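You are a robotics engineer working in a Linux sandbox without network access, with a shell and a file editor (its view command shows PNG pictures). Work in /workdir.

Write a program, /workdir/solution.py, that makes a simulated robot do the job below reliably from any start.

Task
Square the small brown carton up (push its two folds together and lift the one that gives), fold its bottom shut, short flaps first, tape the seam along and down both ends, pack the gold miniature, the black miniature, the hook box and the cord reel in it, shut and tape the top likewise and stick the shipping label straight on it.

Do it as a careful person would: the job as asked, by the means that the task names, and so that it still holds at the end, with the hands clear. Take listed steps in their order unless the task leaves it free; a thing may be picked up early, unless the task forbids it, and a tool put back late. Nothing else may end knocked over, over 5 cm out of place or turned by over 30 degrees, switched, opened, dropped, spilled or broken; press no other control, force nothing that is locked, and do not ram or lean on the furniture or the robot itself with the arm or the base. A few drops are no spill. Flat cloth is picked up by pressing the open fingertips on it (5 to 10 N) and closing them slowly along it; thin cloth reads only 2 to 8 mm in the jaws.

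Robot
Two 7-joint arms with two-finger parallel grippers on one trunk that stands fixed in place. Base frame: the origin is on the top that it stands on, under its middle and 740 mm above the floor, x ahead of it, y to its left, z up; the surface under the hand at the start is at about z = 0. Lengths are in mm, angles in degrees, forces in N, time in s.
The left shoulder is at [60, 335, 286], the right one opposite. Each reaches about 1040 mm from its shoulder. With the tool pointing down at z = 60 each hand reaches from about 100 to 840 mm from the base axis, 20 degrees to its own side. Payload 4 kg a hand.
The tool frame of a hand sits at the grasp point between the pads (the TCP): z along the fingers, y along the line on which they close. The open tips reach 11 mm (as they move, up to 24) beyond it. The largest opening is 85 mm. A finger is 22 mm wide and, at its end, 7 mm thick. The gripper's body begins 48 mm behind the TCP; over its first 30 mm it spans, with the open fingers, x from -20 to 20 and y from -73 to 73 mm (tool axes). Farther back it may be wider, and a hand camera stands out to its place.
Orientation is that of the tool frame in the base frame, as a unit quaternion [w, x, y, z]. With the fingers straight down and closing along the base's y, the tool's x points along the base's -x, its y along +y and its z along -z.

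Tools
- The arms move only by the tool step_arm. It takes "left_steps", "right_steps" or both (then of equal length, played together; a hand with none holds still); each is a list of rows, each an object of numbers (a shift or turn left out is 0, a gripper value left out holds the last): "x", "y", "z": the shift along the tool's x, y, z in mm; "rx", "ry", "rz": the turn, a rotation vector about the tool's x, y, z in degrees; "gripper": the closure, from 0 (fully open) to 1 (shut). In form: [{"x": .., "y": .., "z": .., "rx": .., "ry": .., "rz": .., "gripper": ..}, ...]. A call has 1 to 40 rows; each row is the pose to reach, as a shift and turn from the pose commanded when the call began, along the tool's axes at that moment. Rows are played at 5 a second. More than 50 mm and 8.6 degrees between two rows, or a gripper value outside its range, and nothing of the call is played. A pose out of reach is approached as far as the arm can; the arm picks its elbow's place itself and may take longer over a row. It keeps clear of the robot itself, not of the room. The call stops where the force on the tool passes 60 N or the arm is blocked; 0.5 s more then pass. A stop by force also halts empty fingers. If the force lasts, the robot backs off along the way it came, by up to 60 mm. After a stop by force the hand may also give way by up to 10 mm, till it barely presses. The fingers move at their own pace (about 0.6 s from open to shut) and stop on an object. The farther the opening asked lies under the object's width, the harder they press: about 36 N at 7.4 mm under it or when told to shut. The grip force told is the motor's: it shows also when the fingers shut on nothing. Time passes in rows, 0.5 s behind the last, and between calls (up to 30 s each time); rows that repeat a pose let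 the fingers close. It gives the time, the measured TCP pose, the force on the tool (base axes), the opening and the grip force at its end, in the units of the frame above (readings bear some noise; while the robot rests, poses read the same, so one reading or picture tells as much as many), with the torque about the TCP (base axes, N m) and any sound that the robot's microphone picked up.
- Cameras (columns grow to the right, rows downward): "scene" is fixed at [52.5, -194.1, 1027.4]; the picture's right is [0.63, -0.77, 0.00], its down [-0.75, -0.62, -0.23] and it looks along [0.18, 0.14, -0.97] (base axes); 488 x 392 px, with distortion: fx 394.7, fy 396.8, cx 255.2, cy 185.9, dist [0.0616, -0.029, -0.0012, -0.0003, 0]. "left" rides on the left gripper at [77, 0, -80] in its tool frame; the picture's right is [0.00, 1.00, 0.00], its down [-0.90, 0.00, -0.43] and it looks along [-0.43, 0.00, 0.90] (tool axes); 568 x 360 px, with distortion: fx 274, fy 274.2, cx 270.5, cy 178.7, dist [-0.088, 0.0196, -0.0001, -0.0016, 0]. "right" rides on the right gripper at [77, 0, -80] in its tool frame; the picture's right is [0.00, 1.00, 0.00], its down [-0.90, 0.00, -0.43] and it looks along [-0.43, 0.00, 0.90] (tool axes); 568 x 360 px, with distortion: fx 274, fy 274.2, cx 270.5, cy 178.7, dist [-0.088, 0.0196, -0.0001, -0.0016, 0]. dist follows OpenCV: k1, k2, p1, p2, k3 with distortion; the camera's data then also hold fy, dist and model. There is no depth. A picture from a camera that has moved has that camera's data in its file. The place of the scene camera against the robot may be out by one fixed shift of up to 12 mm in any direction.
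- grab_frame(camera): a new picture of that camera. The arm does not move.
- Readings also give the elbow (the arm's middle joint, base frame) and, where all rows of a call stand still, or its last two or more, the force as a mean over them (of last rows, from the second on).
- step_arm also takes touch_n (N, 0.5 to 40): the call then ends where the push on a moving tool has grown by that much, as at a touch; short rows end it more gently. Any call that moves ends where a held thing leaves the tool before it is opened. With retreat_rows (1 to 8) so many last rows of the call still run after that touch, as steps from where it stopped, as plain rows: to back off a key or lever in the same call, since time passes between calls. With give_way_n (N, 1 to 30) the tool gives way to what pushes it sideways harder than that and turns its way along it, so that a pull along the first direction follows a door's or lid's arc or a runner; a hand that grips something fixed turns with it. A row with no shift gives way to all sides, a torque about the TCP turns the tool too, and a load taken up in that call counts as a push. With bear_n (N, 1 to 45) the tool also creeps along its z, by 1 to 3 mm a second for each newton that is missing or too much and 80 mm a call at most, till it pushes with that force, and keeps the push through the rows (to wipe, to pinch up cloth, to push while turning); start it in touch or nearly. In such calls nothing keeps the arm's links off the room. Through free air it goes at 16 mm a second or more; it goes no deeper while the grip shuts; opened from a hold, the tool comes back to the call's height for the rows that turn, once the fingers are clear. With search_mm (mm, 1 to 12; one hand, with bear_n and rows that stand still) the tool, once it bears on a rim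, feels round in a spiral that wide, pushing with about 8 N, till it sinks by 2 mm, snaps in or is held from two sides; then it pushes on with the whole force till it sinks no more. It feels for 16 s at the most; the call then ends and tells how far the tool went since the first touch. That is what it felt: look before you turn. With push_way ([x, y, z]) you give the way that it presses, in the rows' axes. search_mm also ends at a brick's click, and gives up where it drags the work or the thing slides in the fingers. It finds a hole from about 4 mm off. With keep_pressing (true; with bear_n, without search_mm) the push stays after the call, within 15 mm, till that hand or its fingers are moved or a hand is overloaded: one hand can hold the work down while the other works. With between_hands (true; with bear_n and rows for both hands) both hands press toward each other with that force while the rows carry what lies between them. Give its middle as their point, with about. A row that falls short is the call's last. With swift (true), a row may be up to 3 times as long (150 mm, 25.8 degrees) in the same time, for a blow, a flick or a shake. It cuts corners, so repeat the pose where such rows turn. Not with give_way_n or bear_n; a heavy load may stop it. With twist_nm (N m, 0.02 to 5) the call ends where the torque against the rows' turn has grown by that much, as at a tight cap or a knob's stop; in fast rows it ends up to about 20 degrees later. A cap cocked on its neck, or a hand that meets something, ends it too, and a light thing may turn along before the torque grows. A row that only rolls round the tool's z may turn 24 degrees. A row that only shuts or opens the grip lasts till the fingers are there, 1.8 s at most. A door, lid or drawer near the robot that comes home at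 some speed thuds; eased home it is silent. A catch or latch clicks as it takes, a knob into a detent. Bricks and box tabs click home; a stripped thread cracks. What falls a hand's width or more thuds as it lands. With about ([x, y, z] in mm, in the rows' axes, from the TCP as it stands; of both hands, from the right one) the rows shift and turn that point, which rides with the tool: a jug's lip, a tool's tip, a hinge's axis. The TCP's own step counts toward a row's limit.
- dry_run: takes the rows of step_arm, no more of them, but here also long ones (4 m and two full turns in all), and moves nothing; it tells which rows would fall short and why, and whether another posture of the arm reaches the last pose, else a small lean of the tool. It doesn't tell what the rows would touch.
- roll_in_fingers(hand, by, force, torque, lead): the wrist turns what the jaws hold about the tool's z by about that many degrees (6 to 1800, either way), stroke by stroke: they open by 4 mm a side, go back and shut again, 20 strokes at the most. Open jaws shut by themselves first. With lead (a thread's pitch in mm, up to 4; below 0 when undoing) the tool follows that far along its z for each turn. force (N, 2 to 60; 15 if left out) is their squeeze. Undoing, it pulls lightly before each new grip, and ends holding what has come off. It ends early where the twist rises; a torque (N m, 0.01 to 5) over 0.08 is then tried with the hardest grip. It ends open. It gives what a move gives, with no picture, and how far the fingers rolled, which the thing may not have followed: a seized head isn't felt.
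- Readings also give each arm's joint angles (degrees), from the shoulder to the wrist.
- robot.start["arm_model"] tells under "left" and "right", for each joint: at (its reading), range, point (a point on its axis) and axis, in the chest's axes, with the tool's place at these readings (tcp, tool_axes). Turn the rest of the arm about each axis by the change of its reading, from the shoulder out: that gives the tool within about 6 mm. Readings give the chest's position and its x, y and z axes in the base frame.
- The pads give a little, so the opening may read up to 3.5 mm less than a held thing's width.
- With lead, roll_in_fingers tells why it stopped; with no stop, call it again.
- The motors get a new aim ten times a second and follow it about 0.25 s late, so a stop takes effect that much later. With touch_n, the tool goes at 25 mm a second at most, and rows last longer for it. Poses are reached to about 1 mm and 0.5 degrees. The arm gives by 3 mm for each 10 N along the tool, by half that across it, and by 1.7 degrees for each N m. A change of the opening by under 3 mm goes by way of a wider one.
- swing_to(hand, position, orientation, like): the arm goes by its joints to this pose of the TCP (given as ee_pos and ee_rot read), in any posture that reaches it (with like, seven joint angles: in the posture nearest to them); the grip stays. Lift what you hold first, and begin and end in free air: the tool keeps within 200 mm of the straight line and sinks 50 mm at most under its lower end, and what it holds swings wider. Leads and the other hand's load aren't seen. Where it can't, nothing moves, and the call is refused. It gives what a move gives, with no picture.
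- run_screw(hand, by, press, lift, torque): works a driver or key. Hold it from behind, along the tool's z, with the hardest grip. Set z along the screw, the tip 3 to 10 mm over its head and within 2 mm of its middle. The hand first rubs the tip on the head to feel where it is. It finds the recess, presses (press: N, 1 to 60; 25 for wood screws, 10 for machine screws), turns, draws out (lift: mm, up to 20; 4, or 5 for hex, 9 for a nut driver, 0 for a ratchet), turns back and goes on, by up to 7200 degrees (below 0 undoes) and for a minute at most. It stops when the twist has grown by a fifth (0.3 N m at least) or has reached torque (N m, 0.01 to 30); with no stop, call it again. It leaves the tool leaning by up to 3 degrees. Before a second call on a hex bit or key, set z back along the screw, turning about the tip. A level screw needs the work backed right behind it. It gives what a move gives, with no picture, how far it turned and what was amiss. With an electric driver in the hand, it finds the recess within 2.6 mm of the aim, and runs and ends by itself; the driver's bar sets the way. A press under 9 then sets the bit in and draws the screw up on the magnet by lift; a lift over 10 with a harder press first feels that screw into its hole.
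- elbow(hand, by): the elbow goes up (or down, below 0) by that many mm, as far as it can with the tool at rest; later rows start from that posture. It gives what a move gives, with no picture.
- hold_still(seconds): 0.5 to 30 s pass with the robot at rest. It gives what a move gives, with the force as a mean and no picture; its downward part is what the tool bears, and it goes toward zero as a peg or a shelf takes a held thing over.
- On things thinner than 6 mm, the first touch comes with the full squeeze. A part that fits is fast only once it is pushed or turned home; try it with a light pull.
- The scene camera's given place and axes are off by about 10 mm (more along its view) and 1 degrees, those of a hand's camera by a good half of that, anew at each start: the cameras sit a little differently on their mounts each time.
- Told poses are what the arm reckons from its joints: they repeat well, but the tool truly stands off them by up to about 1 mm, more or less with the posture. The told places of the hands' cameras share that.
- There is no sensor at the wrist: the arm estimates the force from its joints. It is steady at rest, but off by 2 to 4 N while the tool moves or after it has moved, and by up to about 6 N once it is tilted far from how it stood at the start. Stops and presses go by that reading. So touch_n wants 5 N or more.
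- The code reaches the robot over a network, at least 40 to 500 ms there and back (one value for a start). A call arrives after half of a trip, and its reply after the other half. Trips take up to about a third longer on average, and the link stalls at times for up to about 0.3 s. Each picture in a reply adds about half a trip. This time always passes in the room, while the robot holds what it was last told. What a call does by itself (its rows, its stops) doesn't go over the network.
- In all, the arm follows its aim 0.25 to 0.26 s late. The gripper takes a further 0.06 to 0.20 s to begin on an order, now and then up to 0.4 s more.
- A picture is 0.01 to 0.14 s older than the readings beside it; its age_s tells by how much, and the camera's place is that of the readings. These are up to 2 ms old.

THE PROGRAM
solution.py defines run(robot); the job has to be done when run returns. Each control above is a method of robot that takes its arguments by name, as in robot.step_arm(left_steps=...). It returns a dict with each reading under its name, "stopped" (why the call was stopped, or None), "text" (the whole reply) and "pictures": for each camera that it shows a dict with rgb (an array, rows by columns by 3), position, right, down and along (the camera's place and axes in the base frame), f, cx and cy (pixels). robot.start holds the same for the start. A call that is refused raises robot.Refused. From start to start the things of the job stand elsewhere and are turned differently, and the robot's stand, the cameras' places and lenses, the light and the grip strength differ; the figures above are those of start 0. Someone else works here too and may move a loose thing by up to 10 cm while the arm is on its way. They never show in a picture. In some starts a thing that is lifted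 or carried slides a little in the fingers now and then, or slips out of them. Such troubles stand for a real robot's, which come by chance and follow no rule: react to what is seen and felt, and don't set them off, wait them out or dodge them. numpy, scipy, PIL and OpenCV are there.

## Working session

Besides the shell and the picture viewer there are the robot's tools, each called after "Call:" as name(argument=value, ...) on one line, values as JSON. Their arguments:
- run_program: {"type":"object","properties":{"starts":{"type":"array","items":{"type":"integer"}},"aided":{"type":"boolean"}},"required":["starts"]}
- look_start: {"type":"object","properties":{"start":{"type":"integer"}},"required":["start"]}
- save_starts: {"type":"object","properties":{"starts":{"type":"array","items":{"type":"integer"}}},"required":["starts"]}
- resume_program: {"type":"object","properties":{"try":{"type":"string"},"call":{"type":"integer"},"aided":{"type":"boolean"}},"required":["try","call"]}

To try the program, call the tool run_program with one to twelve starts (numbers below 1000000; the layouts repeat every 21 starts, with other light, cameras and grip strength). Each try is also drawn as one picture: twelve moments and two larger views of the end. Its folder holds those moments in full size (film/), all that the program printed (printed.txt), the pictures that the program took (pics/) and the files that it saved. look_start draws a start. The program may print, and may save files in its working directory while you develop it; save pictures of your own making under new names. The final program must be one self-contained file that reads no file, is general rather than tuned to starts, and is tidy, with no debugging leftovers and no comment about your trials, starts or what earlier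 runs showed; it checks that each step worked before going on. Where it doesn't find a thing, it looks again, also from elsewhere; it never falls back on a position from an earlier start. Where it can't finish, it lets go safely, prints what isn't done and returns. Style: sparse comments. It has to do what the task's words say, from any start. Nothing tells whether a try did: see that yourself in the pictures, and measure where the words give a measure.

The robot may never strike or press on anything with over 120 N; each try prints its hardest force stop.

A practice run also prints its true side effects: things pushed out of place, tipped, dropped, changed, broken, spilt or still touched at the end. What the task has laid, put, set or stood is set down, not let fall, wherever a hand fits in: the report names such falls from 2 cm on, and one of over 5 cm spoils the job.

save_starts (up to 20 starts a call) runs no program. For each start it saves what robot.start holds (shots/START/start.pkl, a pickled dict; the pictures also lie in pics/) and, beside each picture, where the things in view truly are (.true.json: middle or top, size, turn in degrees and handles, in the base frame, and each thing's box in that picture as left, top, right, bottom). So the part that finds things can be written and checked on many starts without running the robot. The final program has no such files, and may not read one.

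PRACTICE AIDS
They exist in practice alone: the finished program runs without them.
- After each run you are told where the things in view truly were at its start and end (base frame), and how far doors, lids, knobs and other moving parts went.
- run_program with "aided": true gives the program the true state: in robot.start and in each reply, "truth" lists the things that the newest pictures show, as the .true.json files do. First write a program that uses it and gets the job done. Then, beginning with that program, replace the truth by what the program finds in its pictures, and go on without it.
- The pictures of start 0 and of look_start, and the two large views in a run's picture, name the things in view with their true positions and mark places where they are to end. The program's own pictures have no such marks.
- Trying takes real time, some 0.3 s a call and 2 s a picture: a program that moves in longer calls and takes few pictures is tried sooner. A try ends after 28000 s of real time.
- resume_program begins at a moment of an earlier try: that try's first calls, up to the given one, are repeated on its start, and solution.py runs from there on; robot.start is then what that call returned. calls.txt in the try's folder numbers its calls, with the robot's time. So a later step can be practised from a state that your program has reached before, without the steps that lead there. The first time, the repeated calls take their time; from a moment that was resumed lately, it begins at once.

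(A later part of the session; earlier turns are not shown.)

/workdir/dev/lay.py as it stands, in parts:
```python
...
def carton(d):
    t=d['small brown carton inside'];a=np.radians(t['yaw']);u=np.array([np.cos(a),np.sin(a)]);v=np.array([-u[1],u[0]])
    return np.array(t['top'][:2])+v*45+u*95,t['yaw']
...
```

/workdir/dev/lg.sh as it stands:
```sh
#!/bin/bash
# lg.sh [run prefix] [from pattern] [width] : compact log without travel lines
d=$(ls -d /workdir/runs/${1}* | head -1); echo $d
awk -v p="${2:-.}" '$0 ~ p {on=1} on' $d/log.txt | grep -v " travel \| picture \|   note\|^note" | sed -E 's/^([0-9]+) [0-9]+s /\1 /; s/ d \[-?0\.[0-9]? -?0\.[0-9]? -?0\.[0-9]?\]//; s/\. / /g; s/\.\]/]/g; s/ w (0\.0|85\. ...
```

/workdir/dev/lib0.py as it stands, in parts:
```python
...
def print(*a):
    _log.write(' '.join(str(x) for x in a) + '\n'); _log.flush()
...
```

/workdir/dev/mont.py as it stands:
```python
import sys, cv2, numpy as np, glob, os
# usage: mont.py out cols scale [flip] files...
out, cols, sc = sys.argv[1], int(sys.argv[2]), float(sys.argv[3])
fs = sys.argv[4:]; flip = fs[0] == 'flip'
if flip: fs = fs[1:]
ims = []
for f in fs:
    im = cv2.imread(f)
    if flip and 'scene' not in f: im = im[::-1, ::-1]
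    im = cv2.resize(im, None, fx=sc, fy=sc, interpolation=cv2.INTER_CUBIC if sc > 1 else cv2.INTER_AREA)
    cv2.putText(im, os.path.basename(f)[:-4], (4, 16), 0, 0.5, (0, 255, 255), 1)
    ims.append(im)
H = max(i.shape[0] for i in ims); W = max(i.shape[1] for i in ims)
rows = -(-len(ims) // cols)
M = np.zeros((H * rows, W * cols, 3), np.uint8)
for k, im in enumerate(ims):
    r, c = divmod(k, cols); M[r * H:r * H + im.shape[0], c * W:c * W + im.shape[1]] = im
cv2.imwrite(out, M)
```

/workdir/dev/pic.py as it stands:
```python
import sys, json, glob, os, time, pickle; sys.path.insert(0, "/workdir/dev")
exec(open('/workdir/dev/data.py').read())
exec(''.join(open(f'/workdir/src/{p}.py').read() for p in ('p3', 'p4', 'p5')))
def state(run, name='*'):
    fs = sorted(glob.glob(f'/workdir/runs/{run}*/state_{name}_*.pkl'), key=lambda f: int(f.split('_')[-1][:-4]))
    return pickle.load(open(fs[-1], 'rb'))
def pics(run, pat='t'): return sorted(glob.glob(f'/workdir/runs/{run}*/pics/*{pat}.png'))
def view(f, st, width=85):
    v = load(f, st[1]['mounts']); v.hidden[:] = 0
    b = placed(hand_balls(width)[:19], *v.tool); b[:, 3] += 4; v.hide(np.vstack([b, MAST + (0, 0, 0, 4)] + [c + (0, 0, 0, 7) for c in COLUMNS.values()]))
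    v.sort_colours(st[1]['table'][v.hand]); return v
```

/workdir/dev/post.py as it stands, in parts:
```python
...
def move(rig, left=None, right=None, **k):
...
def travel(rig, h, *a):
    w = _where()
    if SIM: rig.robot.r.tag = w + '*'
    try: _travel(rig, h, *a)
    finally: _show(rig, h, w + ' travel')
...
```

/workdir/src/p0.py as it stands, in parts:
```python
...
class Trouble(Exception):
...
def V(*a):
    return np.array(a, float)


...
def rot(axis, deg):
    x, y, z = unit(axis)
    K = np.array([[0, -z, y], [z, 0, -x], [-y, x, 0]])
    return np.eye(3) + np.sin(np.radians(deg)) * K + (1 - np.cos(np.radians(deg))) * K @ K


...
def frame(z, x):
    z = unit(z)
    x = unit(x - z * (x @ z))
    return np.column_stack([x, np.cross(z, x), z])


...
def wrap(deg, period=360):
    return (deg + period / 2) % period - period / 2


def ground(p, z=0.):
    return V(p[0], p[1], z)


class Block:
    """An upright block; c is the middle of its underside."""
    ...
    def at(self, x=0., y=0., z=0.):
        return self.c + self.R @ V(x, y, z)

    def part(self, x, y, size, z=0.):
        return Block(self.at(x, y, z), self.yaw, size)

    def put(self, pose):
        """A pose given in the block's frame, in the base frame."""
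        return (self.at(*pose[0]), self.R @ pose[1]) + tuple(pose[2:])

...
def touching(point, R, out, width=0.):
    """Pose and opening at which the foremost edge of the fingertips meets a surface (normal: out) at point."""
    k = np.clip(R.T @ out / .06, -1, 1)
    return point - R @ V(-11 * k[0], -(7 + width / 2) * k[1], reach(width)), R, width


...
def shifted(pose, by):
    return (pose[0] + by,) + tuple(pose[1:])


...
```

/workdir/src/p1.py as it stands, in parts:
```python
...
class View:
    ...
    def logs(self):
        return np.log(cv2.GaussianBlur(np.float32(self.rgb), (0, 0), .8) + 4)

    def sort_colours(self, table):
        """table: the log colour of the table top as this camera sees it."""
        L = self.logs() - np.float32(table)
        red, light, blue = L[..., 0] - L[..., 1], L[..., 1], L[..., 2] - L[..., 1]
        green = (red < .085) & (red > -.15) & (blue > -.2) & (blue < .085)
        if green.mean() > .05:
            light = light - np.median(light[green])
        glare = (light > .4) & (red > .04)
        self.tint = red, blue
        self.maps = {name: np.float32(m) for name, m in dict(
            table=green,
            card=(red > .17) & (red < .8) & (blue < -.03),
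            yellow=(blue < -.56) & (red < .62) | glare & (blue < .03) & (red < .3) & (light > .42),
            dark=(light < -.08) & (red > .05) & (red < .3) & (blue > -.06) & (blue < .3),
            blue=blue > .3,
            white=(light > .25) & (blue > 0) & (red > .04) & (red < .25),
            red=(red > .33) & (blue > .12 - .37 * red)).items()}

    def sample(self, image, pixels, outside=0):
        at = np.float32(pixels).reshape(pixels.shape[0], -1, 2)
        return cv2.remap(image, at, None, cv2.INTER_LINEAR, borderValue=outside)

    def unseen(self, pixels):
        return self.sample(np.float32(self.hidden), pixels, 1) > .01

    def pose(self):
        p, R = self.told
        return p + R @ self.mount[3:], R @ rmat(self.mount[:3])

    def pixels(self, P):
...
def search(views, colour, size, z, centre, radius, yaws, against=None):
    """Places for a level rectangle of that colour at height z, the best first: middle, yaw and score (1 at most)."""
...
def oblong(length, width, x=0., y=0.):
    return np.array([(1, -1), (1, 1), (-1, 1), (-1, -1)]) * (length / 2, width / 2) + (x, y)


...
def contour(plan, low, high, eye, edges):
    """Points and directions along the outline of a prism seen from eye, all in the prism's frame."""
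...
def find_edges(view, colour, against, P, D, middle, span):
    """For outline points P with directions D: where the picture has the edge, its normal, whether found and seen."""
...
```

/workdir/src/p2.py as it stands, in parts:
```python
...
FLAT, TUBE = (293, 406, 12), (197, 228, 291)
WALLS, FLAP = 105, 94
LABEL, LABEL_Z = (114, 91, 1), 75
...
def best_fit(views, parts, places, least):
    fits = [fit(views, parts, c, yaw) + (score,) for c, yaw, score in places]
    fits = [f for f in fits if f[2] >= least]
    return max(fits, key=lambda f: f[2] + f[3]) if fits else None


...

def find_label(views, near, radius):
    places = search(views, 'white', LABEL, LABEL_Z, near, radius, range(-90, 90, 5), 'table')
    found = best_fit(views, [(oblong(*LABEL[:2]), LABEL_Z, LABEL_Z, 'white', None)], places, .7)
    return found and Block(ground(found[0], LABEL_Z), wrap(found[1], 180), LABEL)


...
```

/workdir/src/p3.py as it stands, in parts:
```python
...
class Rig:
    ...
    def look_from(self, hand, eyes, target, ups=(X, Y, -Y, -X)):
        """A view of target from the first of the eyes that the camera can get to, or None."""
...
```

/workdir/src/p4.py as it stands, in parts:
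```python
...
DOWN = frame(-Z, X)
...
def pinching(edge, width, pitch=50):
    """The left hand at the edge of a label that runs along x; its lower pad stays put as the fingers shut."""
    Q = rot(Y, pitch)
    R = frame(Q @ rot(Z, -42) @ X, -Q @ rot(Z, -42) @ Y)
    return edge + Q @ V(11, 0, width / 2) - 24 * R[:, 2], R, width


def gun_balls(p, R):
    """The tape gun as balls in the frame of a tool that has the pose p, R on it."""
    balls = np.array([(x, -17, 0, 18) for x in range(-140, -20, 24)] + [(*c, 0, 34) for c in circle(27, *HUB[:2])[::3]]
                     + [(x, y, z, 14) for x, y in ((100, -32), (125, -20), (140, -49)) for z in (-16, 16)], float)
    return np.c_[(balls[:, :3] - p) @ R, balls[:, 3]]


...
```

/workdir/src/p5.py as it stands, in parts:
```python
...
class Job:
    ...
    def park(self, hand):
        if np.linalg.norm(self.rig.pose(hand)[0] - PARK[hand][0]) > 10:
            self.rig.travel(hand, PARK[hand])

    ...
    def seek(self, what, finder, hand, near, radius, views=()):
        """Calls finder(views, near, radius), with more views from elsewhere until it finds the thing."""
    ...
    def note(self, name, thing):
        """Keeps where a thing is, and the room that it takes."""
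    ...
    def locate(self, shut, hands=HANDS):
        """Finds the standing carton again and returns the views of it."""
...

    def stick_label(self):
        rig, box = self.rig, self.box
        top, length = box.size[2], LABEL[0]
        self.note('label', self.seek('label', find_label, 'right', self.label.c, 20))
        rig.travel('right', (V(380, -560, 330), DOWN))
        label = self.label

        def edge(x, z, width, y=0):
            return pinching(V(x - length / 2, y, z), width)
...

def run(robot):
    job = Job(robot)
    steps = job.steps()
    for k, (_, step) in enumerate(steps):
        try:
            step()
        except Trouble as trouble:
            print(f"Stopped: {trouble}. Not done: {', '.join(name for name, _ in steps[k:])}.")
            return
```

View /workdir/m0.png

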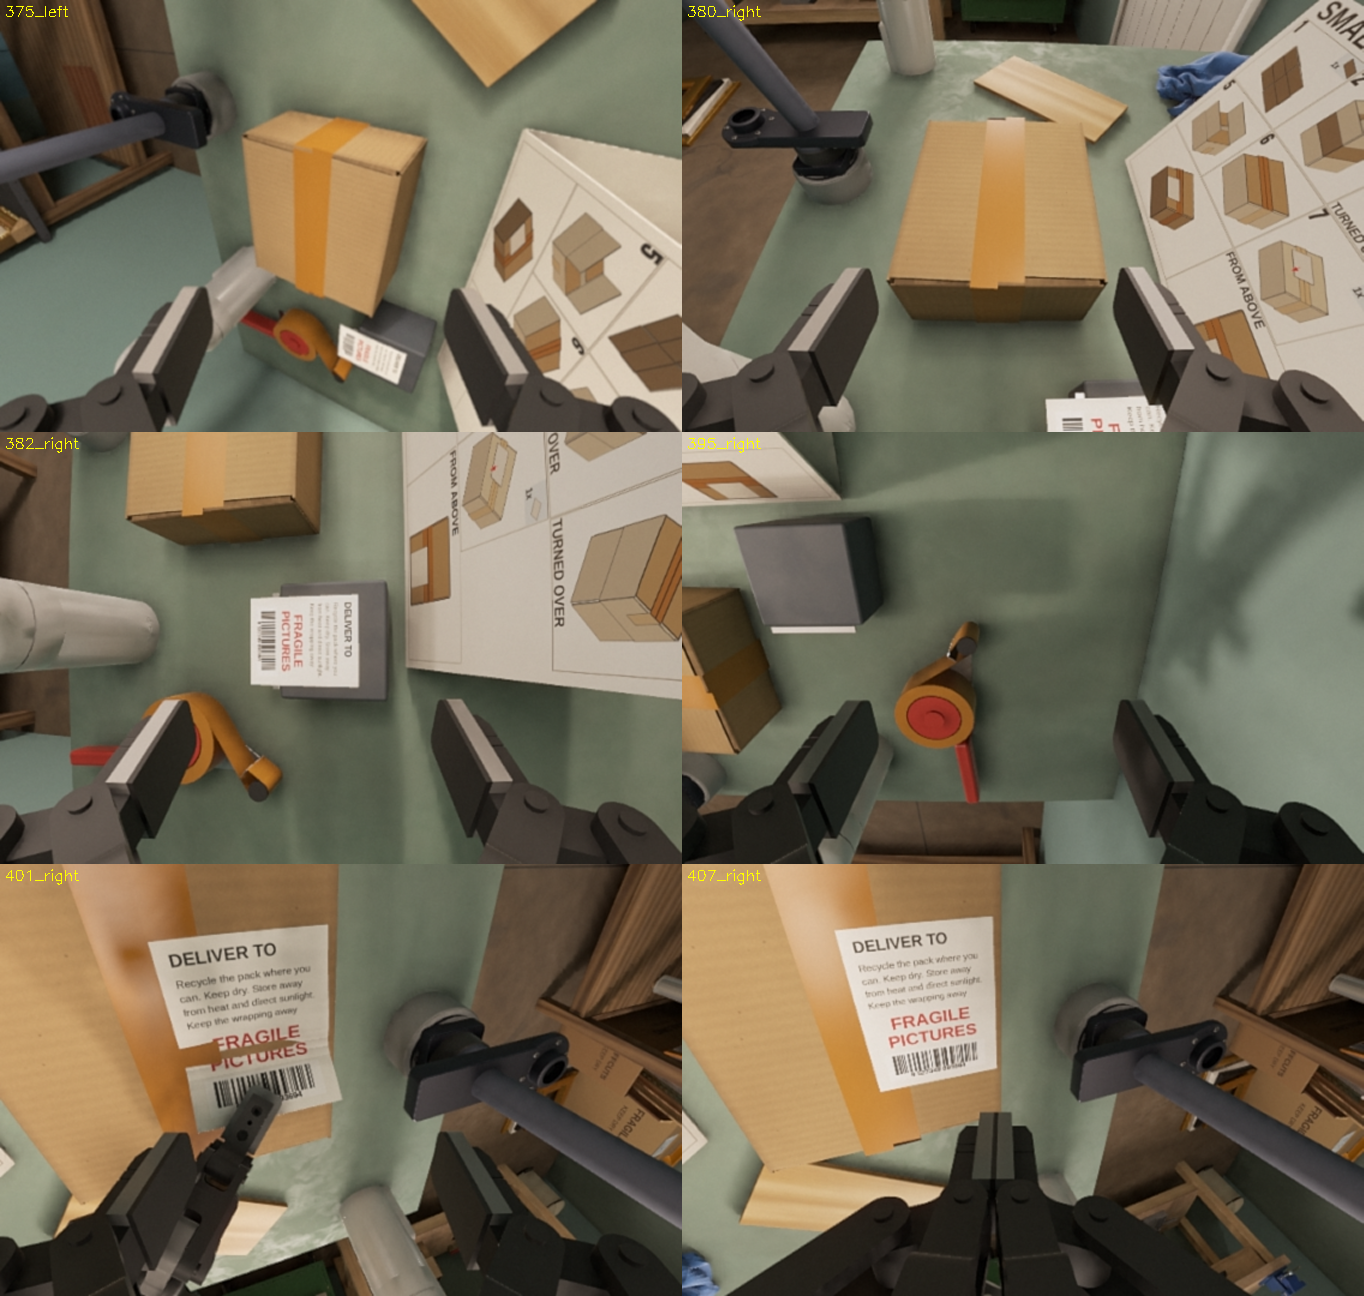

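```bash
cd /workdir; python3 - <<'E'
import sys
exec(open('/workdir/dev/pic.py').read())
st=state('060','end')
# rectify leaflet from several views
out=[]
fs=pics('060')+pics('045')+pics('050')+pics('059')
c=V(540-76,-166,0)
res=[]
for f in fs:
    try: v=view(f,st)
    except Exception as e: continue
    u=np.arange(210,-211,-.5); w=np.arange(306,0,-.5)
    P=V(540-96,-166,0)+u[None,:,None]*Y+w[:,None,None]*V(.5,0,.866)
    px=v.pixels(P); p,R=v.pose()
    ok=(~v.unseen(px))&(((P-p)@R[:,2])>20)
    res.append((ok[400:,500:].mean()/np.linalg.norm(p-P[500,700]),f,v.sample(v.rgb,px)*ok[...,None]))
res.sort(key=lambda r:-r[0])
for r in res[:4]: print(r[1])
im=np.vstack([np.hstack([res[0][2],res[1][2]]),np.hstack([res[2][2],res[3][2]])])
cv2.imwrite('m0.png',im[...,::-1].astype(np.uint8))
E
```

```text
/workdir/runs/060_start12/pics/382_right.png
/workdir/runs/060_start12/pics/385_right.png
/workdir/runs/045_start12/pics/000_right.png
/workdir/runs/060_start12/pics/424_right.png
```

View /workdir/m0.png

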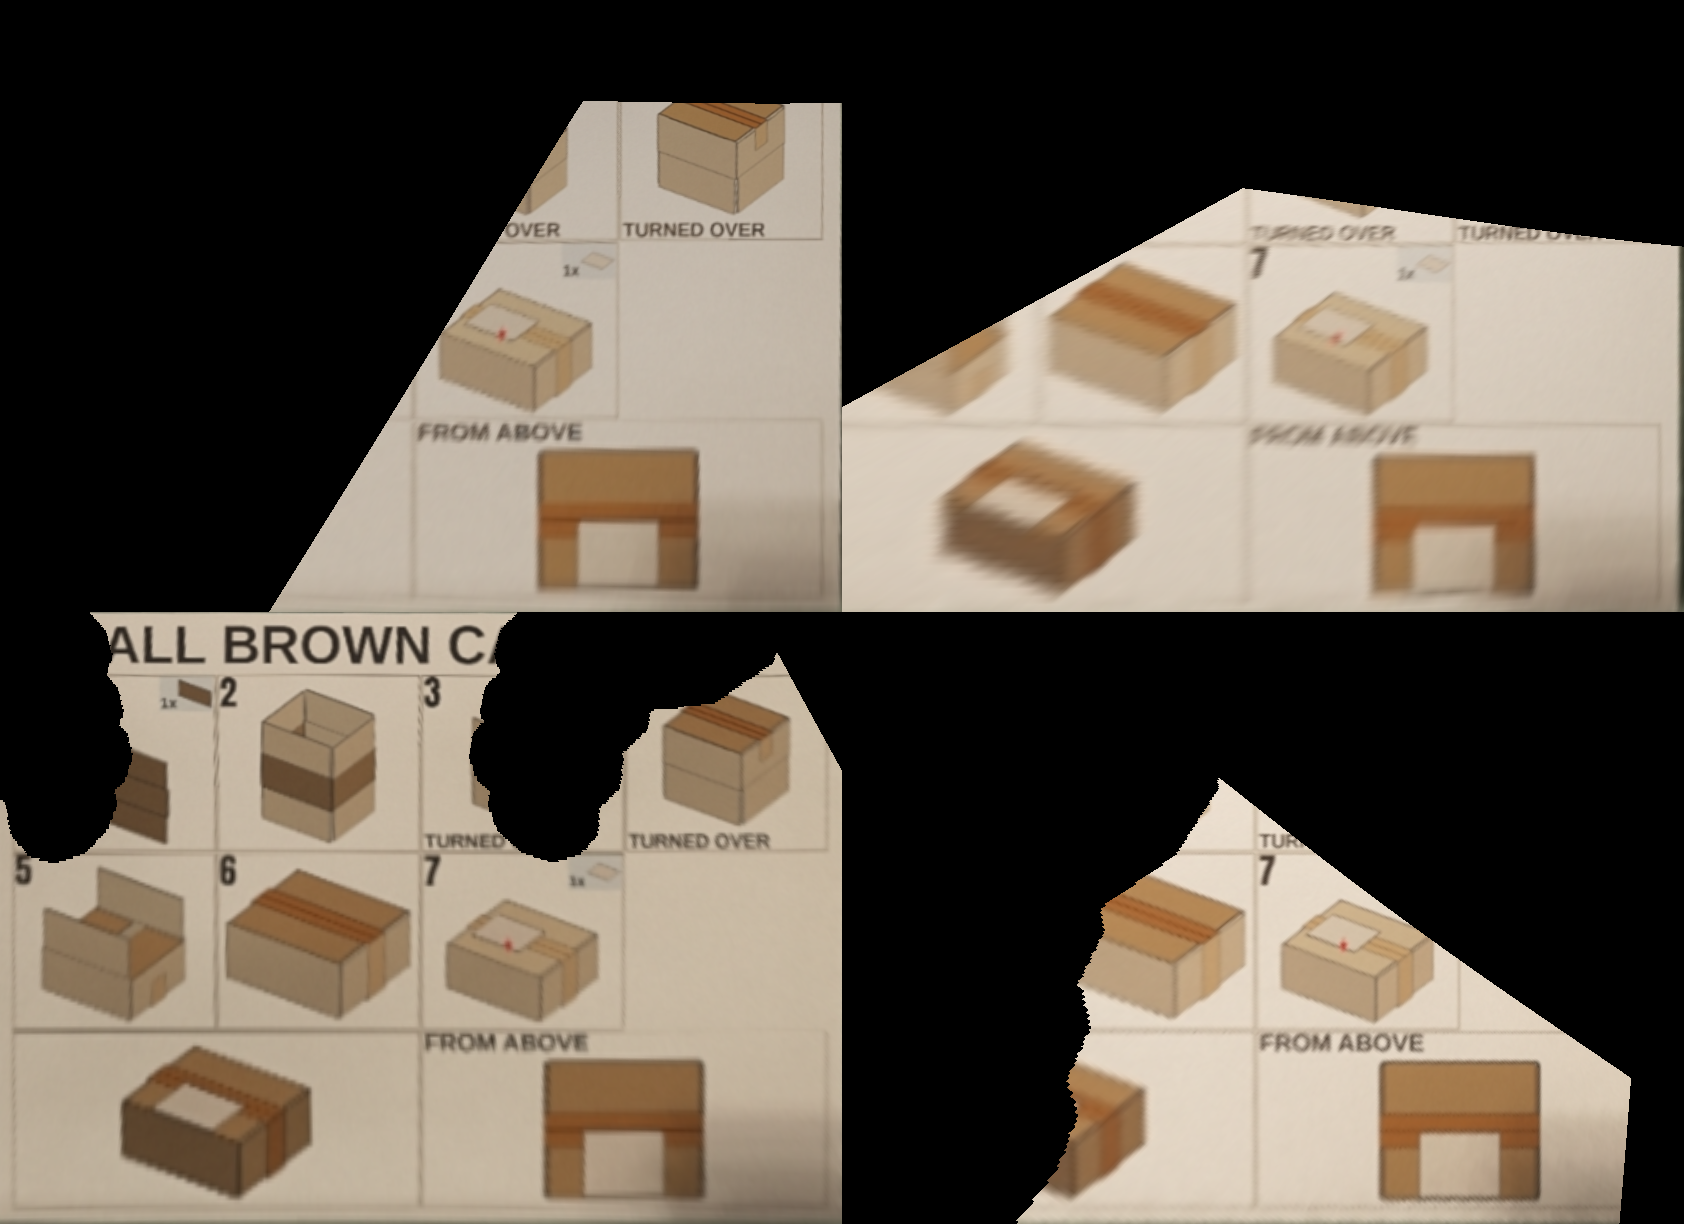

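```bash
cd /workdir; python3 - <<'E'
s=open('src/p5.py').read()
a=s.index("    def stick_label(self):"); b=s.index("def run(robot):")
s=s[:a]+'''    def peel_label(self):
        """Lifts the label's loose end on one finger, pinches it and draws the label off the feeder."""
        rig = self.rig
        self.note('label', self.seek('label', find_label, 'right', self.label.c, 20))
        rig.travel('right', (V(380, -560, 330), DOWN))
        label = self.label

        def edge(x, z, width, y=0):
            return pinching(V(x - LABEL[0] / 2, y, z), width)

        rig.travel('left', label.put(edge(0, 120, 30, 70)))
        rig.move([edge(0, 100, 30, 70), edge(-14, 25, 30, 10), edge(-12, -2, 30)], within=label, v=25, hold=1)
        rig.move([edge(0, 0, 30), edge(3, 8, 30), edge(10, 20, 30)], within=label, v=3, hold=1)
        rig.move([edge(10, 20, width) for width in (24, 18, 12, 6, 0)], within=label, hold=3)
        rig.move([edge(x, z, 0) for x, z in ((14, 30), (25, 55), (35, 85), (40, 115), (40, 170))], within=label, v=5, hold=2)

    def lay_label(self, goal):
        """Sets the label's free end down and rolls it on; the right hand holds it while the left comes unstuck."""
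        rig, length = self.rig, LABEL[0]

        def laying(lying, z=0, width=0):
            rest = length - lying
            return pinching(V(length / 2 - lying - rest * .545, 0, rest * .84 + z), width)

        rig.move(laying(0, 50), within=goal, v=15, w=4, hold=3)
        rig.look_from('right', [goal.at(x, y, z) for x, y, z in ((250, 30, 230), (240, 80, 260), (230, 120, 280))], goal.at(25, 0, 100))
        rig.move(laying(0, 8), within=goal, v=10, hold=3)
        rig.move([laying(s) for s in (0, 45, 78)], within=goal, v=4, hold=2)
        rig.travel('right', goal.put(rubbing(20, 0, 90)))
        rig.move(right=[rubbing(20, 0, 40), rubbing(20, 0, 10)], within=goal, v=15)
        rig.move(right=rubbing(20, 0, -4), within=goal, v=3, hold=2)
        rig.move(laying(78, 0, 20), within=goal, hold=3)
        rig.move([shifted(laying(78, 0, 20), by) for by in (V(-25, 0, -2), V(-70, 0, 5))], within=goal, v=4, hold=1)
        rig.move(shifted(laying(78, 0, 20), V(-110, 0, 110)), rubbing(45, 0, 30), within=goal)

    def rub_label(self, goal):
        """Strokes the label down toward the left hand, which backs the carton."""
        rig, box = self.rig, self.box

        def backing(gap, z):
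            return touching(V(-25, TUBE[1] / 2 + gap, z), frame(V(-.15, -.6, -1), Y), Y, 85)

        rig.travel('left', box.put(backing(25, 190)))
        rig.move([backing(25, 190), backing(20, 75)], within=box, v=25)
        rig.move(backing(1, 75), within=box, v=5)
        for y in (0, -19, 19, -36, 36):
            rig.move(right=[rubbing(48, y, 8), rubbing(48, y, -4), rubbing(-54, y, -4), rubbing(-54, y, 8)], within=goal, v=12)
        rig.move([box.put(backing(20, 75)), box.put(backing(30, 200))], goal.put(rubbing(20, 0, 130)), v=25)

    def stick_label(self):
        goal = Block(self.box.at(-47, 0, WALLS), self.box.yaw - 90, LABEL)
        self.peel_label()
        self.lay_label(goal)
        self.rub_label(goal)
        self.park('left')
        views = self.locate(True, ['right'])
        if not find_label(views, goal.c, 30, WALLS + 1):
            raise Trouble("the label wasn't seen on the carton")


'''+s[b:]
open('src/p5.py','w').write(s)
s=open('src/p4.py').read()
s=s.replace('''def gun_balls(p, R):''','''def rubbing(x, y, z):
    """The right hand's shut fingertips on a label."""
    return touching(V(x, y, z), frame(V(-.3, -.35, -1), X), Z)


def gun_balls(p, R):''')
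open('src/p4.py','w').write(s)
s=open('src/p2.py').read()
s=s.replace('''def find_label(views, near, radius):
    places = search(views, 'white', LABEL, LABEL_Z, near, radius, range(-90, 90, 5), 'table')
    found = best_fit(views, [(oblong(*LABEL[:2]), LABEL_Z, LABEL_Z, 'white', None)], places, .7)
    return found and Block(ground(found[0], LABEL_Z), wrap(found[1], 180), LABEL)''','''def find_label(views, near, radius, z=LABEL_Z):
    places = search(views, 'white', LABEL, z, near, radius, range(-90, 90, 5), 'table')
    found = best_fit(views, [(oblong(*LABEL[:2]), z, z, 'white', None)], places, .7)
    return found and Block(ground(found[0], z), wrap(found[1], 180), LABEL)''')
open('src/p2.py','w').write(s)
E
cat dev/sim2.py; cat dev/simall.sh; python3 dev/build.py dev; time python3 dev/sim2.py 12 2>&1 | tail -30
```

```text
"""sim2.py starts... : solution.py (dev build) on the kinematic stand-in, with true places instead of pictures."""
import sys, os, time; sys.path.insert(0, '/workdir/dev')
from sim import *
from lay import carton
src = open('/workdir/solution.py').read(); os.makedirs(f'/tmp/s{sys.argv[1]}', exist_ok=True); os.chdir(f'/tmp/s{sys.argv[1]}')
from scene import true_things
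VERBOSE = len(sys.argv) == 2 and not os.environ.get('Q')
for i in map(int, sys.argv[1:]):
    g = {'SIM': True}; exec(src, g); f = Fake(i, VERBOSE); B = g['Block']; V = g['V']; Rig, Job = g['Rig'], g['Job']
    T, leaf = true_things(g, i)
    if os.environ.get('LAST'): g['LAST'] = int(os.environ['LAST'])
    class Pic:
        def sort_colours(s, t): pass
    Rig.view = lambda *a: Pic(); Rig.look = lambda *a: Pic()
    g['calibrate'] = g['table_colour'] = lambda *a: 0
    g['find_flat'] = lambda *a: job[0].flat or T['carton']; g['find_label'] = lambda *a: T['label']; g['find_gun'] = lambda *a: T['tape gun']
    g['find_board'] = lambda *a: T['board']; g['find_item'] = lambda v, n, *a: T[n]; g['find_leaflet'] = lambda p: leaf
    g['find_box'] = lambda v, guess, *a: guess; g['hub_in_hand'] = lambda *a: np.zeros(4); g['tape_on_end'] = lambda *a: np.ones(6)
    name = lambda k=2: sys._getframe(k).f_code.co_name
    give, move, grip, width = Rig.give, Rig.move, Rig.grip, Rig.width
    Rig.give = lambda s, h, *p: give(s, h, *p) if name() in ('move', '_show') else V(0, (9 if s.aim[h][0][1] > -150 else -9) if p else 5 * g['SIDE'][h], 0) + V(3, 0, 0) * (h == 'left')
    def mv(s, left=None, right=None, **k):
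        if name() == 'lift_fold' and k.get('touch_n') in (6, 8):
            p, R = s.aim['left']; move(s, (p - V(0, 0, 9) if k['touch_n'] == 6 else p - 14 * k['within'].R[:, 1], R)); return False
        return move(s, left, right, **k)
    Rig.move = mv
    Rig.grip = lambda s, h, w: (grip(s, h, 22 if w == 0 else w + 9 * (w + 9 in (24, 45, 52))), width(s, h))[1]
    Rig.width = lambda s, h: max(width(s, h), 2)
    check = f.check; fixed = {k: f.obs[k] for k in ('table', 'rwall', 'bwall', 'cabinet')}; job = []
    init = Job.__init__
    def init2(s, r): init(s, r); job.append(s)
    Job.__init__ = init2
    def chk(hands):
        rig = job[0].rig; f.obs = dict(fixed); f.carton = None
        f.obs['mast'] = lambda P: np.minimum(g['BRACKET'].distance(P), (np.linalg.norm(P[:, None] - g['MAST'][:, :3], axis=2) - g['MAST'][:, 3]).min(1))
        for n, bl in rig.things.items():
            if n == 'carton':
                if f.tag.endswith('*'): f.obs[n] = bl[0].distance
            elif not (n == 'tape gun' and 'gun' in f.tag or n in ('label', 'feeder') and 'label' in f.tag or n in g['ITEMS'] and 'pack' in f.tag or n == 'board' and 'pack' in f.tag):
                f.obs[n] = lambda P, bl=bl: np.min([b.distance(P) for b in bl], 0)
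        f.load = {h: x for h, x in rig.load.items() if len(x)}; check(hands)
    f.check = chk; t = time.time(); g['run'](f)
    W = {}
    for (tg, k), v in f.worst.items():
        if v < 6: key = tg.split(':')[0] + '*' * tg.endswith('*'), k; W[key] = min(W.get(key, (99,)), (v, tg.split(':')[-1]))
    print(i, f'{f.t:.0f}s cpu {time.time()-t:.0f}', *[l.strip()[11:] for l in open('log.txt') if '= plan_rise' in l][-1:], *[f'{t}{v[1]}:{k}={v[0]:.0f}' for (t, k), v in W.items()])
#!/bin/bash
cd /workdir; L=${@:-$(seq 0 19)}
for i in $L; do echo $i; done | xargs -P 2 -I{} sh -c 'Q=1 OMP_NUM_THREADS=1 python3 dev/sim2.py {} > /tmp/out{}.txt 2>&1'
for i in $L; do cat /tmp/out$i.txt | tail -4 | cut -c1-420; done
 843.6 peel_label:1536  l[79,51,-3,104,-42,-36,74]
 847.1 peel_label:1537  l[77,49,-3,104,-41,-33,75]
 849.4 peel_label:1538  l[78,50,-3,104,-42,-34,75]
 857.3 peel_label:1539  l[89,34,19,99,-66,-9,98]
 863.2 lay_label:1549  l[-4,68,-90,100,19,56,119]
 869.2 lay_label:1550* swing r[-21,-6,0,123,-27,88,-66]
 871.5 lay_label:1551  l[-4,72,-86,102,22,52,121]
 876.8 lay_label:1552  l[-8,78,-80,108,27,47,125]
 880.3 lay_label:1553* swing r[28,4,0,126,-26,62,-106]
 882.2 lay_label:1554  r[28,15,-1,134,-33,45,-95]
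 884.3 lay_label:1555  r[27,17,-1,135,-35,42,-92]
 885.8 lay_label:1556  l[-7,77,-81,107,27,47,125] arms finger/finger=12
 890.5 lay_label:1557  l[-17,77,-83,114,27,50,127] arms finger/finger=16
 891.8 lay_label:1558  l[-26,69,-95,112,16,62,124] r[25,10,1,134,-29,51,-94]
 898.0 rub_label:1567* swing l[2,37,-48,125,-17,51,21]
 904.1 rub_label:1567* swing l[30,5,0,137,-51,40,-82]
 906.0 rub_label:1568  l[27,29,-6,146,-100,28,-26] l.q4=5
 907.5 rub_label:1569  l[30,29,-7,144,-101,26,-29] l.q4=6
 910.8 rub_label:1571  r[38,19,-4,127,-35,43,-106]
 915.5 rub_label:1571  r[40,18,-4,130,-37,41,-106]
 920.4 rub_label:1571  r[37,21,-2,125,-35,45,-104]
 925.3 rub_label:1571  r[42,17,-4,132,-38,40,-107] r.q4=8
 930.4 rub_label:1571  r[37,22,0,122,-34,47,-103]
 933.5 rub_label:1572  l[26,3,-4,136,-48,42,-85] r[33,0,5,121,-25,70,-110] l.q4=5
 937.4 park:1006* swing l[-2,0,-2,123,-24,57,-27]
 941.3 park:1006* swing l[-31,-3,0,111,0,72,31]
 944.2 view_box:1092* swing r[0,22,0,83,-11,102,-92]
 945.5 view_box:1092  r[0,22,0,83,-11,102,-92]
 949.3 view_top:1097* swing r[-17,15,0,110,-23,93,-148]
12 949s cpu 13  [146.1 -153. -9.3] [190. -140.7 -24.5] 14.8 hover_over_flat*1126*:r.self=5 fold_long_flaps1297:arms camera/knuckle=4 tape1390:r.q6=5 park*1006*:r.q6=5 rub_label1572:l.q4=5
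real	0m13.077s
user	0m13.137s
sys	0m0.061s
```

```bash
cd /workdir; sed -i 's/return touching(V(-25, TUBE\[1\] \/ 2 + gap, z), frame(V(-.15, -.6, -1), Y), Y, 85)/return touching(V(-30, TUBE[1] \/ 2 + gap, z), frame(V(-.42, -.45, -1), Y), Y, 85)/' src/p5.py; sed -i 's/backing(20, 75)/backing(20, 70)/g; s/backing(1, 75)/backing(1, 70)/' src/p5.py; python3 dev/build.py dev; python3 dev/sim2.py 12 2>&1 | tail -22 | cut -c1-200; python3 dev/build.py dev 060 7
```

```text
 880.3 lay_label:1553* swing r[28,4,0,126,-26,62,-106]
 882.2 lay_label:1554  r[28,15,-1,134,-33,45,-95]
 884.3 lay_label:1555  r[27,17,-1,135,-35,42,-92]
 885.8 lay_label:1556  l[-7,77,-81,107,27,47,125] arms finger/finger=12
 890.5 lay_label:1557  l[-17,77,-83,114,27,50,127] arms finger/finger=16
 891.8 lay_label:1558  l[-26,69,-95,112,16,62,124] r[25,10,1,134,-29,51,-94]
 898.4 rub_label:1567* swing l[2,41,-48,118,-11,59,13]
 905.0 rub_label:1567* swing l[30,14,0,125,-38,56,-99]
 906.9 rub_label:1568  l[27,33,-5,132,-54,35,-76]
 908.4 rub_label:1569  l[30,33,-6,130,-55,35,-79]
 911.7 rub_label:1571  r[38,19,-4,127,-35,43,-106]
 916.4 rub_label:1571  r[40,18,-4,130,-37,41,-106]
 921.3 rub_label:1571  r[37,21,-2,125,-35,45,-104]
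 926.2 rub_label:1571  r[42,17,-4,132,-38,40,-107] r.q4=8
 931.3 rub_label:1571  r[37,22,0,122,-34,47,-103]
 934.4 rub_label:1572  l[30,12,1,124,-37,58,-100] r[33,0,5,121,-25,70,-110]
 938.7 park:1006* swing l[0,5,0,117,-19,65,-35]
 942.9 park:1006* swing l[-31,-3,0,111,0,72,31]
 945.8 view_box:1092* swing r[0,22,0,83,-11,102,-92]
 947.1 view_box:1092  r[0,22,0,83,-11,102,-92]
 950.9 view_top:1097* swing r[-17,15,0,110,-23,93,-148]
12 951s cpu 13  [146.1 -153. -9.3] [190. -140.7 -24.5] 14.8 hover_over_flat*1126*:r.self=5 fold_long_flaps1297:arms camera/knuckle=4 tape1390:r.q6=5 park*1006*:r.q6=5
060_start12 call 326
```

Call:
resume_program(try="060_start12", call=326, aided=true)

```text
start 12: the program ran to its end; ended at 933 s after 41 calls; force stops 0; side effects: none; picture: runs/061_start12/film.png
truly, at the start (base frame, mm): gold miniature middle [250.0, 284.0, 51.0], turned 51.0 degrees; small brown carton inside top [70.0, -71.0, 99.0], turned -90.0 degrees; black miniature middle [300.0, 243.0, 51.0], turned 51.0 degrees; hook box middle [415.0, 150.0, 24.0], turned 51.0 degrees; cord reel middle [354.0, 200.0, 30.0], turned 51.0 degrees; shipping label middle [339.0, -346.0, 75.0], turned -90.0 degrees; carton leaflet middle [540.0, -166.0, 133.0], turned -90.0 degrees; order board middle [335.0, 215.0, 6.0], turned 51.0 degrees; label feeder middle [365.0, -346.0, 38.0], turned -90.0 degrees; small brown carton left top flap middle [210.0, -56.0, 9.0], turned to 0.0 degrees (shut 90.0, open 0.0); small brown carton front top flap middle [214.0, -71.0, 2.0], turned to 0.0 degrees (shut 90.0, open 0.0); blue team shirt middle [654.0, 220.0, 31.0], its own corners (two of the hem, then the upper outer ends) [[686.0, 232.0, 9.0],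 [660.0, 238.0, 1.0], [596.0, 307.0, 1.0], [681.0, 121.0, 2.0]], the middle of its top edge [610.0, 204.0, 2.0], 21% lying open; small brown carton back top flap middle [214.0, -261.0, 12.0], turned to 0.0 degrees (shut 90.0, open 0.0)
truly, at the end (base frame, mm): small brown carton middle [147.0, -93.0, 52.0], turned 86.0 degrees; gold miniature middle [259.0, -139.0, 47.0], turned 86.0 degrees; black miniature middle [220.0, -139.0, 47.0], turned 86.0 degrees; shipping label middle [197.0, -97.0, 105.0], turned 176.0 degrees; small brown carton left top flap middle [238.0, -160.0, 99.0], turned to 89.8 degrees (shut 90.0, open 0.0); small brown carton left wall middle [236.0, -209.0, 52.0], turned to 88.0 degrees (shut 90.0, open 0.0); small brown carton back top flap middle [293.0, -97.0, 103.0], turned to 90.0 degrees (shut 90.0, open 0.0); small brown carton front top flap middle [195.0, -97.0, 103.0], turned to 90.1 degrees (shut 90.0, open 0.0); label feeder middle [365.0, -346.0, 38.0], turned -90.0 degrees; small brown carton back wall middle [341.0, -101.0, 52.0], turned to 92.0 degrees (shut 90.0, open 0.0); small brown carton right top flap middle [250.0, -34.0, 99.0], turned to 89.8 degrees (shut 90.0, open 0.0); small brown carton left bottom flap middle [238.0, -160.0, 5.0], turned to 89.8 degrees (shut 90.0, open 0.0); small brown carton back bottom flap middle [293.0, -97.0, 2.0], turned to 90.0 degrees (shut 90.0, open 0.0); carton leaflet middle [540.0, -166.0, 133.0], turned -90.0 degrees; red tape gun middle [133.0, -480.0, 29.0], turned 5.0 degrees; small brown carton right bottom flap middle [250.0, -34.0, 5.0], turned to 89.8 degrees (shut 90.0, open 0.0)
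truly, parts that move: small brown carton left top flap turns from 90 (shut) to 0 (open) degrees: 0 at the start, 0 to 93.6 on the way, 89.8 at the end; small brown carton front top flap turns from 90 (shut) to 0 (open) degrees: 0 at the start, 0 to 90.3 on the way, 90.1 at the end; small brown carton back top flap turns from 90 (shut) to 0 (open) degrees: 0 at the start, -4.6 to 90.2 on the way, 90 at the end; small brown carton right top flap turns from 90 (shut) to 0 (open) degrees: 0.1 at the start, 0.1 to 93.9 on the way, 89.8 at the end; small brown carton left wall turns from 90 (shut) to 0 (open) degrees: 88 at the start, 88 to 88 on the way, 88 at the end; small brown carton right wall turns from 90 (shut) to 0 (open) degrees: 88 at the start, 88 to 88 on the way, 88 at the end; small brown carton back wall turns from 90 (shut) to 0 (open) degrees: 92 at the start, 92 to 92 on the way, 92 at the end; small brown carton right bottom flap turns from 90 (shut) to 0 (open) degrees: 89.8 at the start, 89.8 to 89.8 on the way, 89.8 at the end
```

```bash
cd /workdir; bash dev/lg.sh 061 "== 7" 170 | grep -v "^T body\|^T W=88 body[^ ]*$"; ls runs/061*/pics/*png; python3 dev/mont.py m0.png 2 1.2 $(ls runs/061*/pics/*t.png | tail -4)
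```

```text
/workdir/runs/061_start12
== 7 stick the label on
T W=88 body[149,-100,52]/88/90 carton leaflet[540,-166,133]/-90/0 order board[335,215,6]/51/0
= find_label [339.2 -345.6 75] 0.1 [114 91 1] q [0.17]
335 peel_label:1536 l [277 -330 88] w 30.4
336 peel_label:1537 l [299 -330 110] w 30.4
T W=88 body[149,-100,52]/88/90 shipping label[343,-346,87]/-90/0
337 peel_label:1538 l [294 -330 105] d [5.8 -0 4.9] F [3 -1 6] w 0.8
T W=88 body[149,-100,52]/88/90 shipping label[345,-346,90]/-90/0
338 peel_label:1539 l [318 -330 250] F [-4 -2 0] w 0.5
T W=88 body[149,-100,52]/88/90 shipping label[350,-347,202]/-90/59
339 lay_label:1549 l [215 -89 256] w 0.5
T W=88 body[149,-100,52]/88/90 shipping label[198,-121,206]/178/59
342 lay_label:1551 l [215 -89 214] w 0.5
T W=88 body[149,-100,52]/88/90 shipping label[198,-121,165]/178/59
343 lay_label:1552 l [217 -54 140] w 0.5
T black[224,-140,47]/88/0 body[149,-97,52]/88/90 cord reel[248,-45,52]/19/0 gold[263,-139,47]/88/0 hook box[248,-44,20]/88/0 shipping label[199,-105,121]/178/4
346 lay_label:1554 r [200 -114 142]
347 lay_label:1555 r [200 -114 130] d [0.1 -0.2 2.3] F [0 2 6]
T W=88 body[149,-97,52]/88/90 shipping label[199,-105,121]/178/6
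348 lay_label:1556 l [216 -61 147] F [1 3 1] w 20.0
T W=88 body[149,-97,52]/88/90 shipping label[199,-105,122]/178/7
349 lay_label:1557 l [219 9 152] w 20.0
T W=88 body[149,-97,52]/88/90 shipping label[199,-99,106]/178/5
350 lay_label:1558 l [220 49 257] w 20.0
350 lay_label:1558 r [199 -139 162]
T W=88 body[149,-97,52]/88/90 shipping label[199,-99,105]/178/0
353 rub_label:1568 l [223 51 75]
354 rub_label:1569 l [222 32 75]
T W=88 body[149,-97,52]/88/90 hook box[248,-45,20]/88/0
355 rub_label:1571 r [203 -40 140]
T black[223,-140,47]/87/0 body[149,-95,52]/87/90 cord reel[248,-45,52]/18/0 gold[262,-139,47]/87/0 hook box[248,-44,20]/87/0 shipping label[199,-98,105]/177/0
356 rub_label:1571 r [184 -39 139]
T black[221,-139,47]/86/0 body[148,-94,52]/86/90 cord reel[247,-44,52]/18/0 gold[260,-139,47]/87/0 hook box[247,-44,20]/87/0 shipping label[197,-97,105]/176/0
357 rub_label:1571 r [222 -40 140]
358 rub_label:1571 r [168 -39 140]
T black[220,-139,47]/86/0 body[147,-93,52]/86/90 cord reel[247,-45,52]/17/0 gold[259,-139,47]/86/0 hook box[247,-44,20]/86/0
359 rub_label:1571 r [239 -42 140]
360 rub_label:1572 l [224 61 206]
360 rub_label:1572 r [200 -114 262]
364 view_box:1092 r [374 -273 324]
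= find_box [244.1 -95.9 0] -3.4 [197 228 105] q [0.68]
= find_label [196.9 -96.5 106] 86.1 [114 91 1] q [1.0]
== finished
runs/061_start12/pics/382_right.png
runs/061_start12/pics/384_right.png
runs/061_start12/pics/386_right.png
runs/061_start12/pics/398_right.png
runs/061_start12/pics/424_right.png
runs/061_start12/pics/426_right.png
```

View /workdir/m0.png

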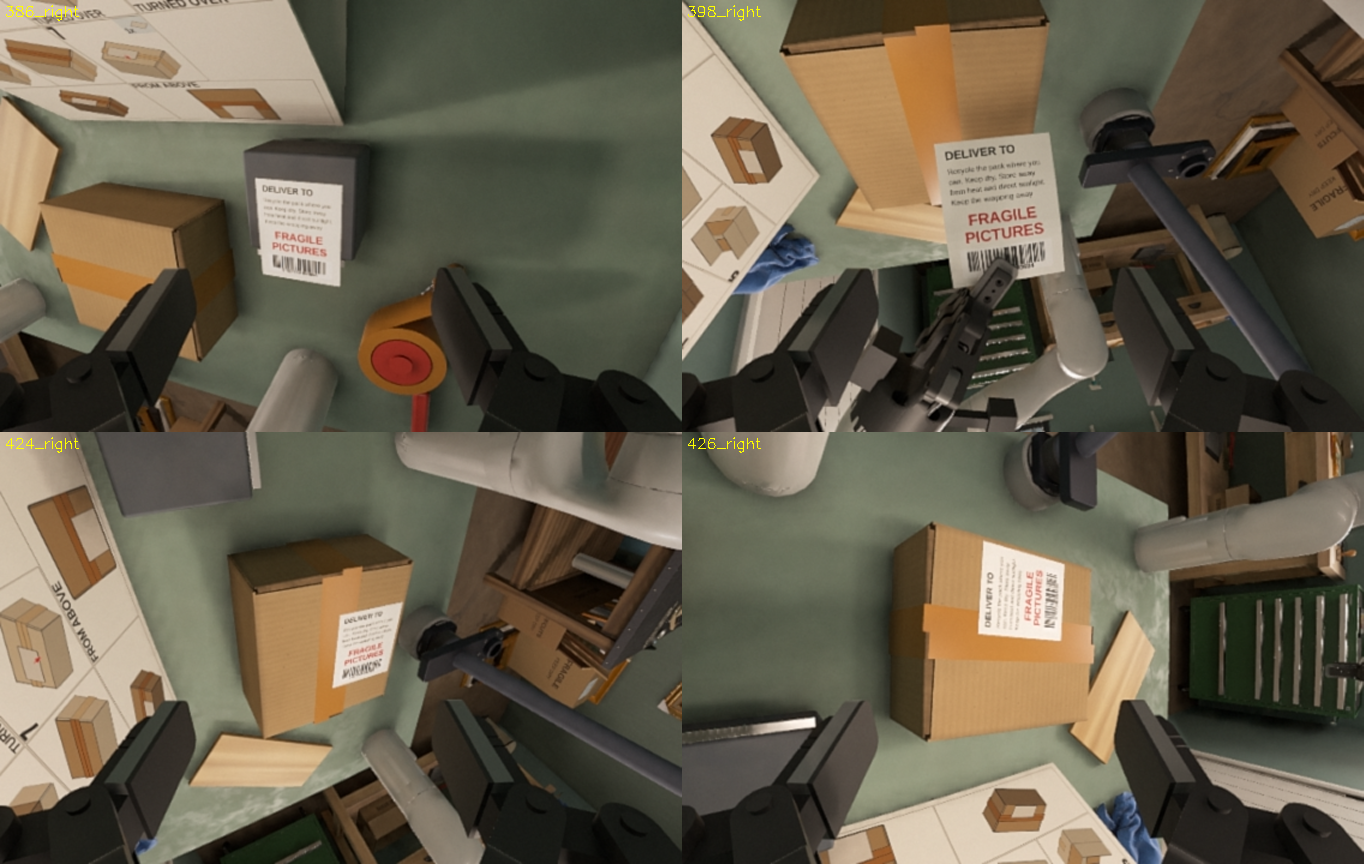

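```bash
cd /workdir; python3 - <<'E'
s=open('src/p2.py').read()
s+='''

def label_in_hand(view, at):
    """Shift along and across, turn and droop of a label that should hang from at along its x, or None."""
    P, D = contour(oblong(*LABEL[:2], LABEL[0] / 2), 0, 0, 999 * Z + 50 * X, ['top'])
    P, D = P[P[:, 0] > 8], D[P[:, 0] > 8]

    def moved(P, x):
        return at.at() + (P @ rot(Z, x[2]).T + ground(x)) @ (at.R @ rot(Y, 59 + x[3])).T

    def misses(x):
        return ((view.pixels(moved(P, x)) - edge) * normal).sum(1)[ok]

    x = np.zeros(4)
    for span in (25, 12, 6, 3):
        edge, normal, ok, seen = find_edges(view, 'paper', 'any', moved(P, x), moved(P + D, x) - moved(P, x), moved(P, x).mean(0), span)
        if ok.sum() < 20:
            return None
        x = least_squares(lambda y: np.r_[misses(y), y * (.1, .05, .1, .1)], x, loss='cauchy', f_scale=span / 4).x
    return x if (np.abs(misses(x)) < 1.5).sum() > .5 * seen.sum() else None
'''
open('src/p2.py','w').write(s)
s=open('src/p1.py').read()
s=s.replace('''            white=(light > .25) & (blue > 0) & (red > .04) & (red < .25),
''','''            white=(light > .25) & (blue > 0) & (red > .04) & (red < .25),
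            paper=(light > -.2) & (blue > 0) & (red > .04) & (red < .25),
''')
open('src/p1.py','w').write(s)
E
cat dev/data.py | head -40; sed -n '/def paint/,$p' dev/pic.py; python3 - <<'E'
exec(open('/workdir/dev/pic.py').read())
st=state('061','7')
_,c,yaw,size=st[0]['box']; box=Block(c,yaw,size); print(c,yaw)
goal = Block(box.at(-47, 0, WALLS), box.yaw - 90, LABEL)
v=view(pics('061')[3],st)
at=goal.part(57-114*.545,0,LABEL,114*.84+50)
print(label_in_hand(v,at))
for dy,t in ((10,0),(-10,0),(0,10),(5,-10)):
    print(dy,t,label_in_hand(v,Block(at.at(0,dy),at.yaw+t,LABEL)))
L=v.logs()-st[1]['table']['right']; p=L[130,260]; print(p[0]-p[1],p[1],p[2]-p[1])
E
```

```text
import sys, json, glob, os, time, numpy as np, cv2
np.set_printoptions(precision=1, suppress=True, linewidth=170)
exec(''.join(open(f'/workdir/src/{p}.py').read() for p in ('p0', 'p1', 'p2')))
def load(f, mounts):
    d = json.load(open(f[:-4] + '.json')); d['rgb'] = cv2.imread(f)[:, :, ::-1].copy(); h = 'left' if 'left' in f else 'right'
    v = View(d, mounts[h]); v.name = os.path.basename(f)[:-4]; v.hand = h
    p, R = v.told; Rt = R @ np.array([[0, 1, 0], [-.903, 0, -.43], [-.43, 0, .903]]); v.tool = p - Rt @ CAMERA, Rt
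    b = placed(hand_balls(85)[:19], *v.tool); b[:, 3] += 4; v.hide(b)
    for y in (-330, 330): v.hide(np.array([(60, y, z, 55) for z in range(60, 330, 30)]))
    return v
def run_views(d, mounts=None):
    mounts = mounts or {h: np.zeros(6) for h in HANDS}
    return [load(f, mounts) for f in sorted(glob.glob(d + '/pics/*t.png'))], mounts
from lay import carton
def ready(d):
    m = {h: V(*x) for h, x in json.load(open(d + '/mounts.json')).items()}; vs, _ = run_views(d, m)
    for h in HANDS:
        t = table_colour([v for v in vs if v.hand == h])
        for v in vs:
            if v.hand == h: v.sort_colours(t)
    return vs, json.load(open(d + '/truth.json'))
def paint(v):
    out = np.zeros_like(v.rgb)
    for n, col in dict(table=(0, 110, 0), card=(60, 110, 170), yellow=(0, 255, 255), dark=(90, 90, 90), blue=(255, 60, 0), white=(255, 255, 255), red=(0, 0, 255)).items(): out[v.maps[n] > .5] = col
    return out
def sheet(ims, cols, sc=1., out='/workdir/m0.png'):
    ims = [cv2.resize(np.ascontiguousarray(i), None, fx=sc, fy=sc, interpolation=cv2.INTER_AREA if sc < 1 else cv2.INTER_CUBIC) for i in ims]
    while len(ims) % cols: ims.append(ims[0] * 0)
    cv2.imwrite(out, np.vstack([np.hstack(ims[i:i + cols]) for i in range(0, len(ims), cols)]))
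def draw(v, P, im=None, col=(255, 0, 255)):
    im = np.ascontiguousarray(v.rgb[..., ::-1]) if im is None else im
    for u in v.pixels(np.asarray(P, float)).reshape(-1, 2): cv2.circle(im, tuple(np.int32(np.clip(u, -999, 999) * 16).tolist()), 12, col, -1, cv2.LINE_AA, 4)
    return im
[245.8 -99.4   0. ] -2.0027295583511586
[-5.7 -0.  -0.1 -4.6]
10 0 [ -5.7 -10.   -0.1  -4.6]
-10 0 [-5.7 10.  -0.1 -4.6]
0 10 [-5.4  2.  -6.2 -3.8]
5 -10 [-5.8 -5.9  6.3 -9.4]
0.10198879 0.3778944 0.077877045
```

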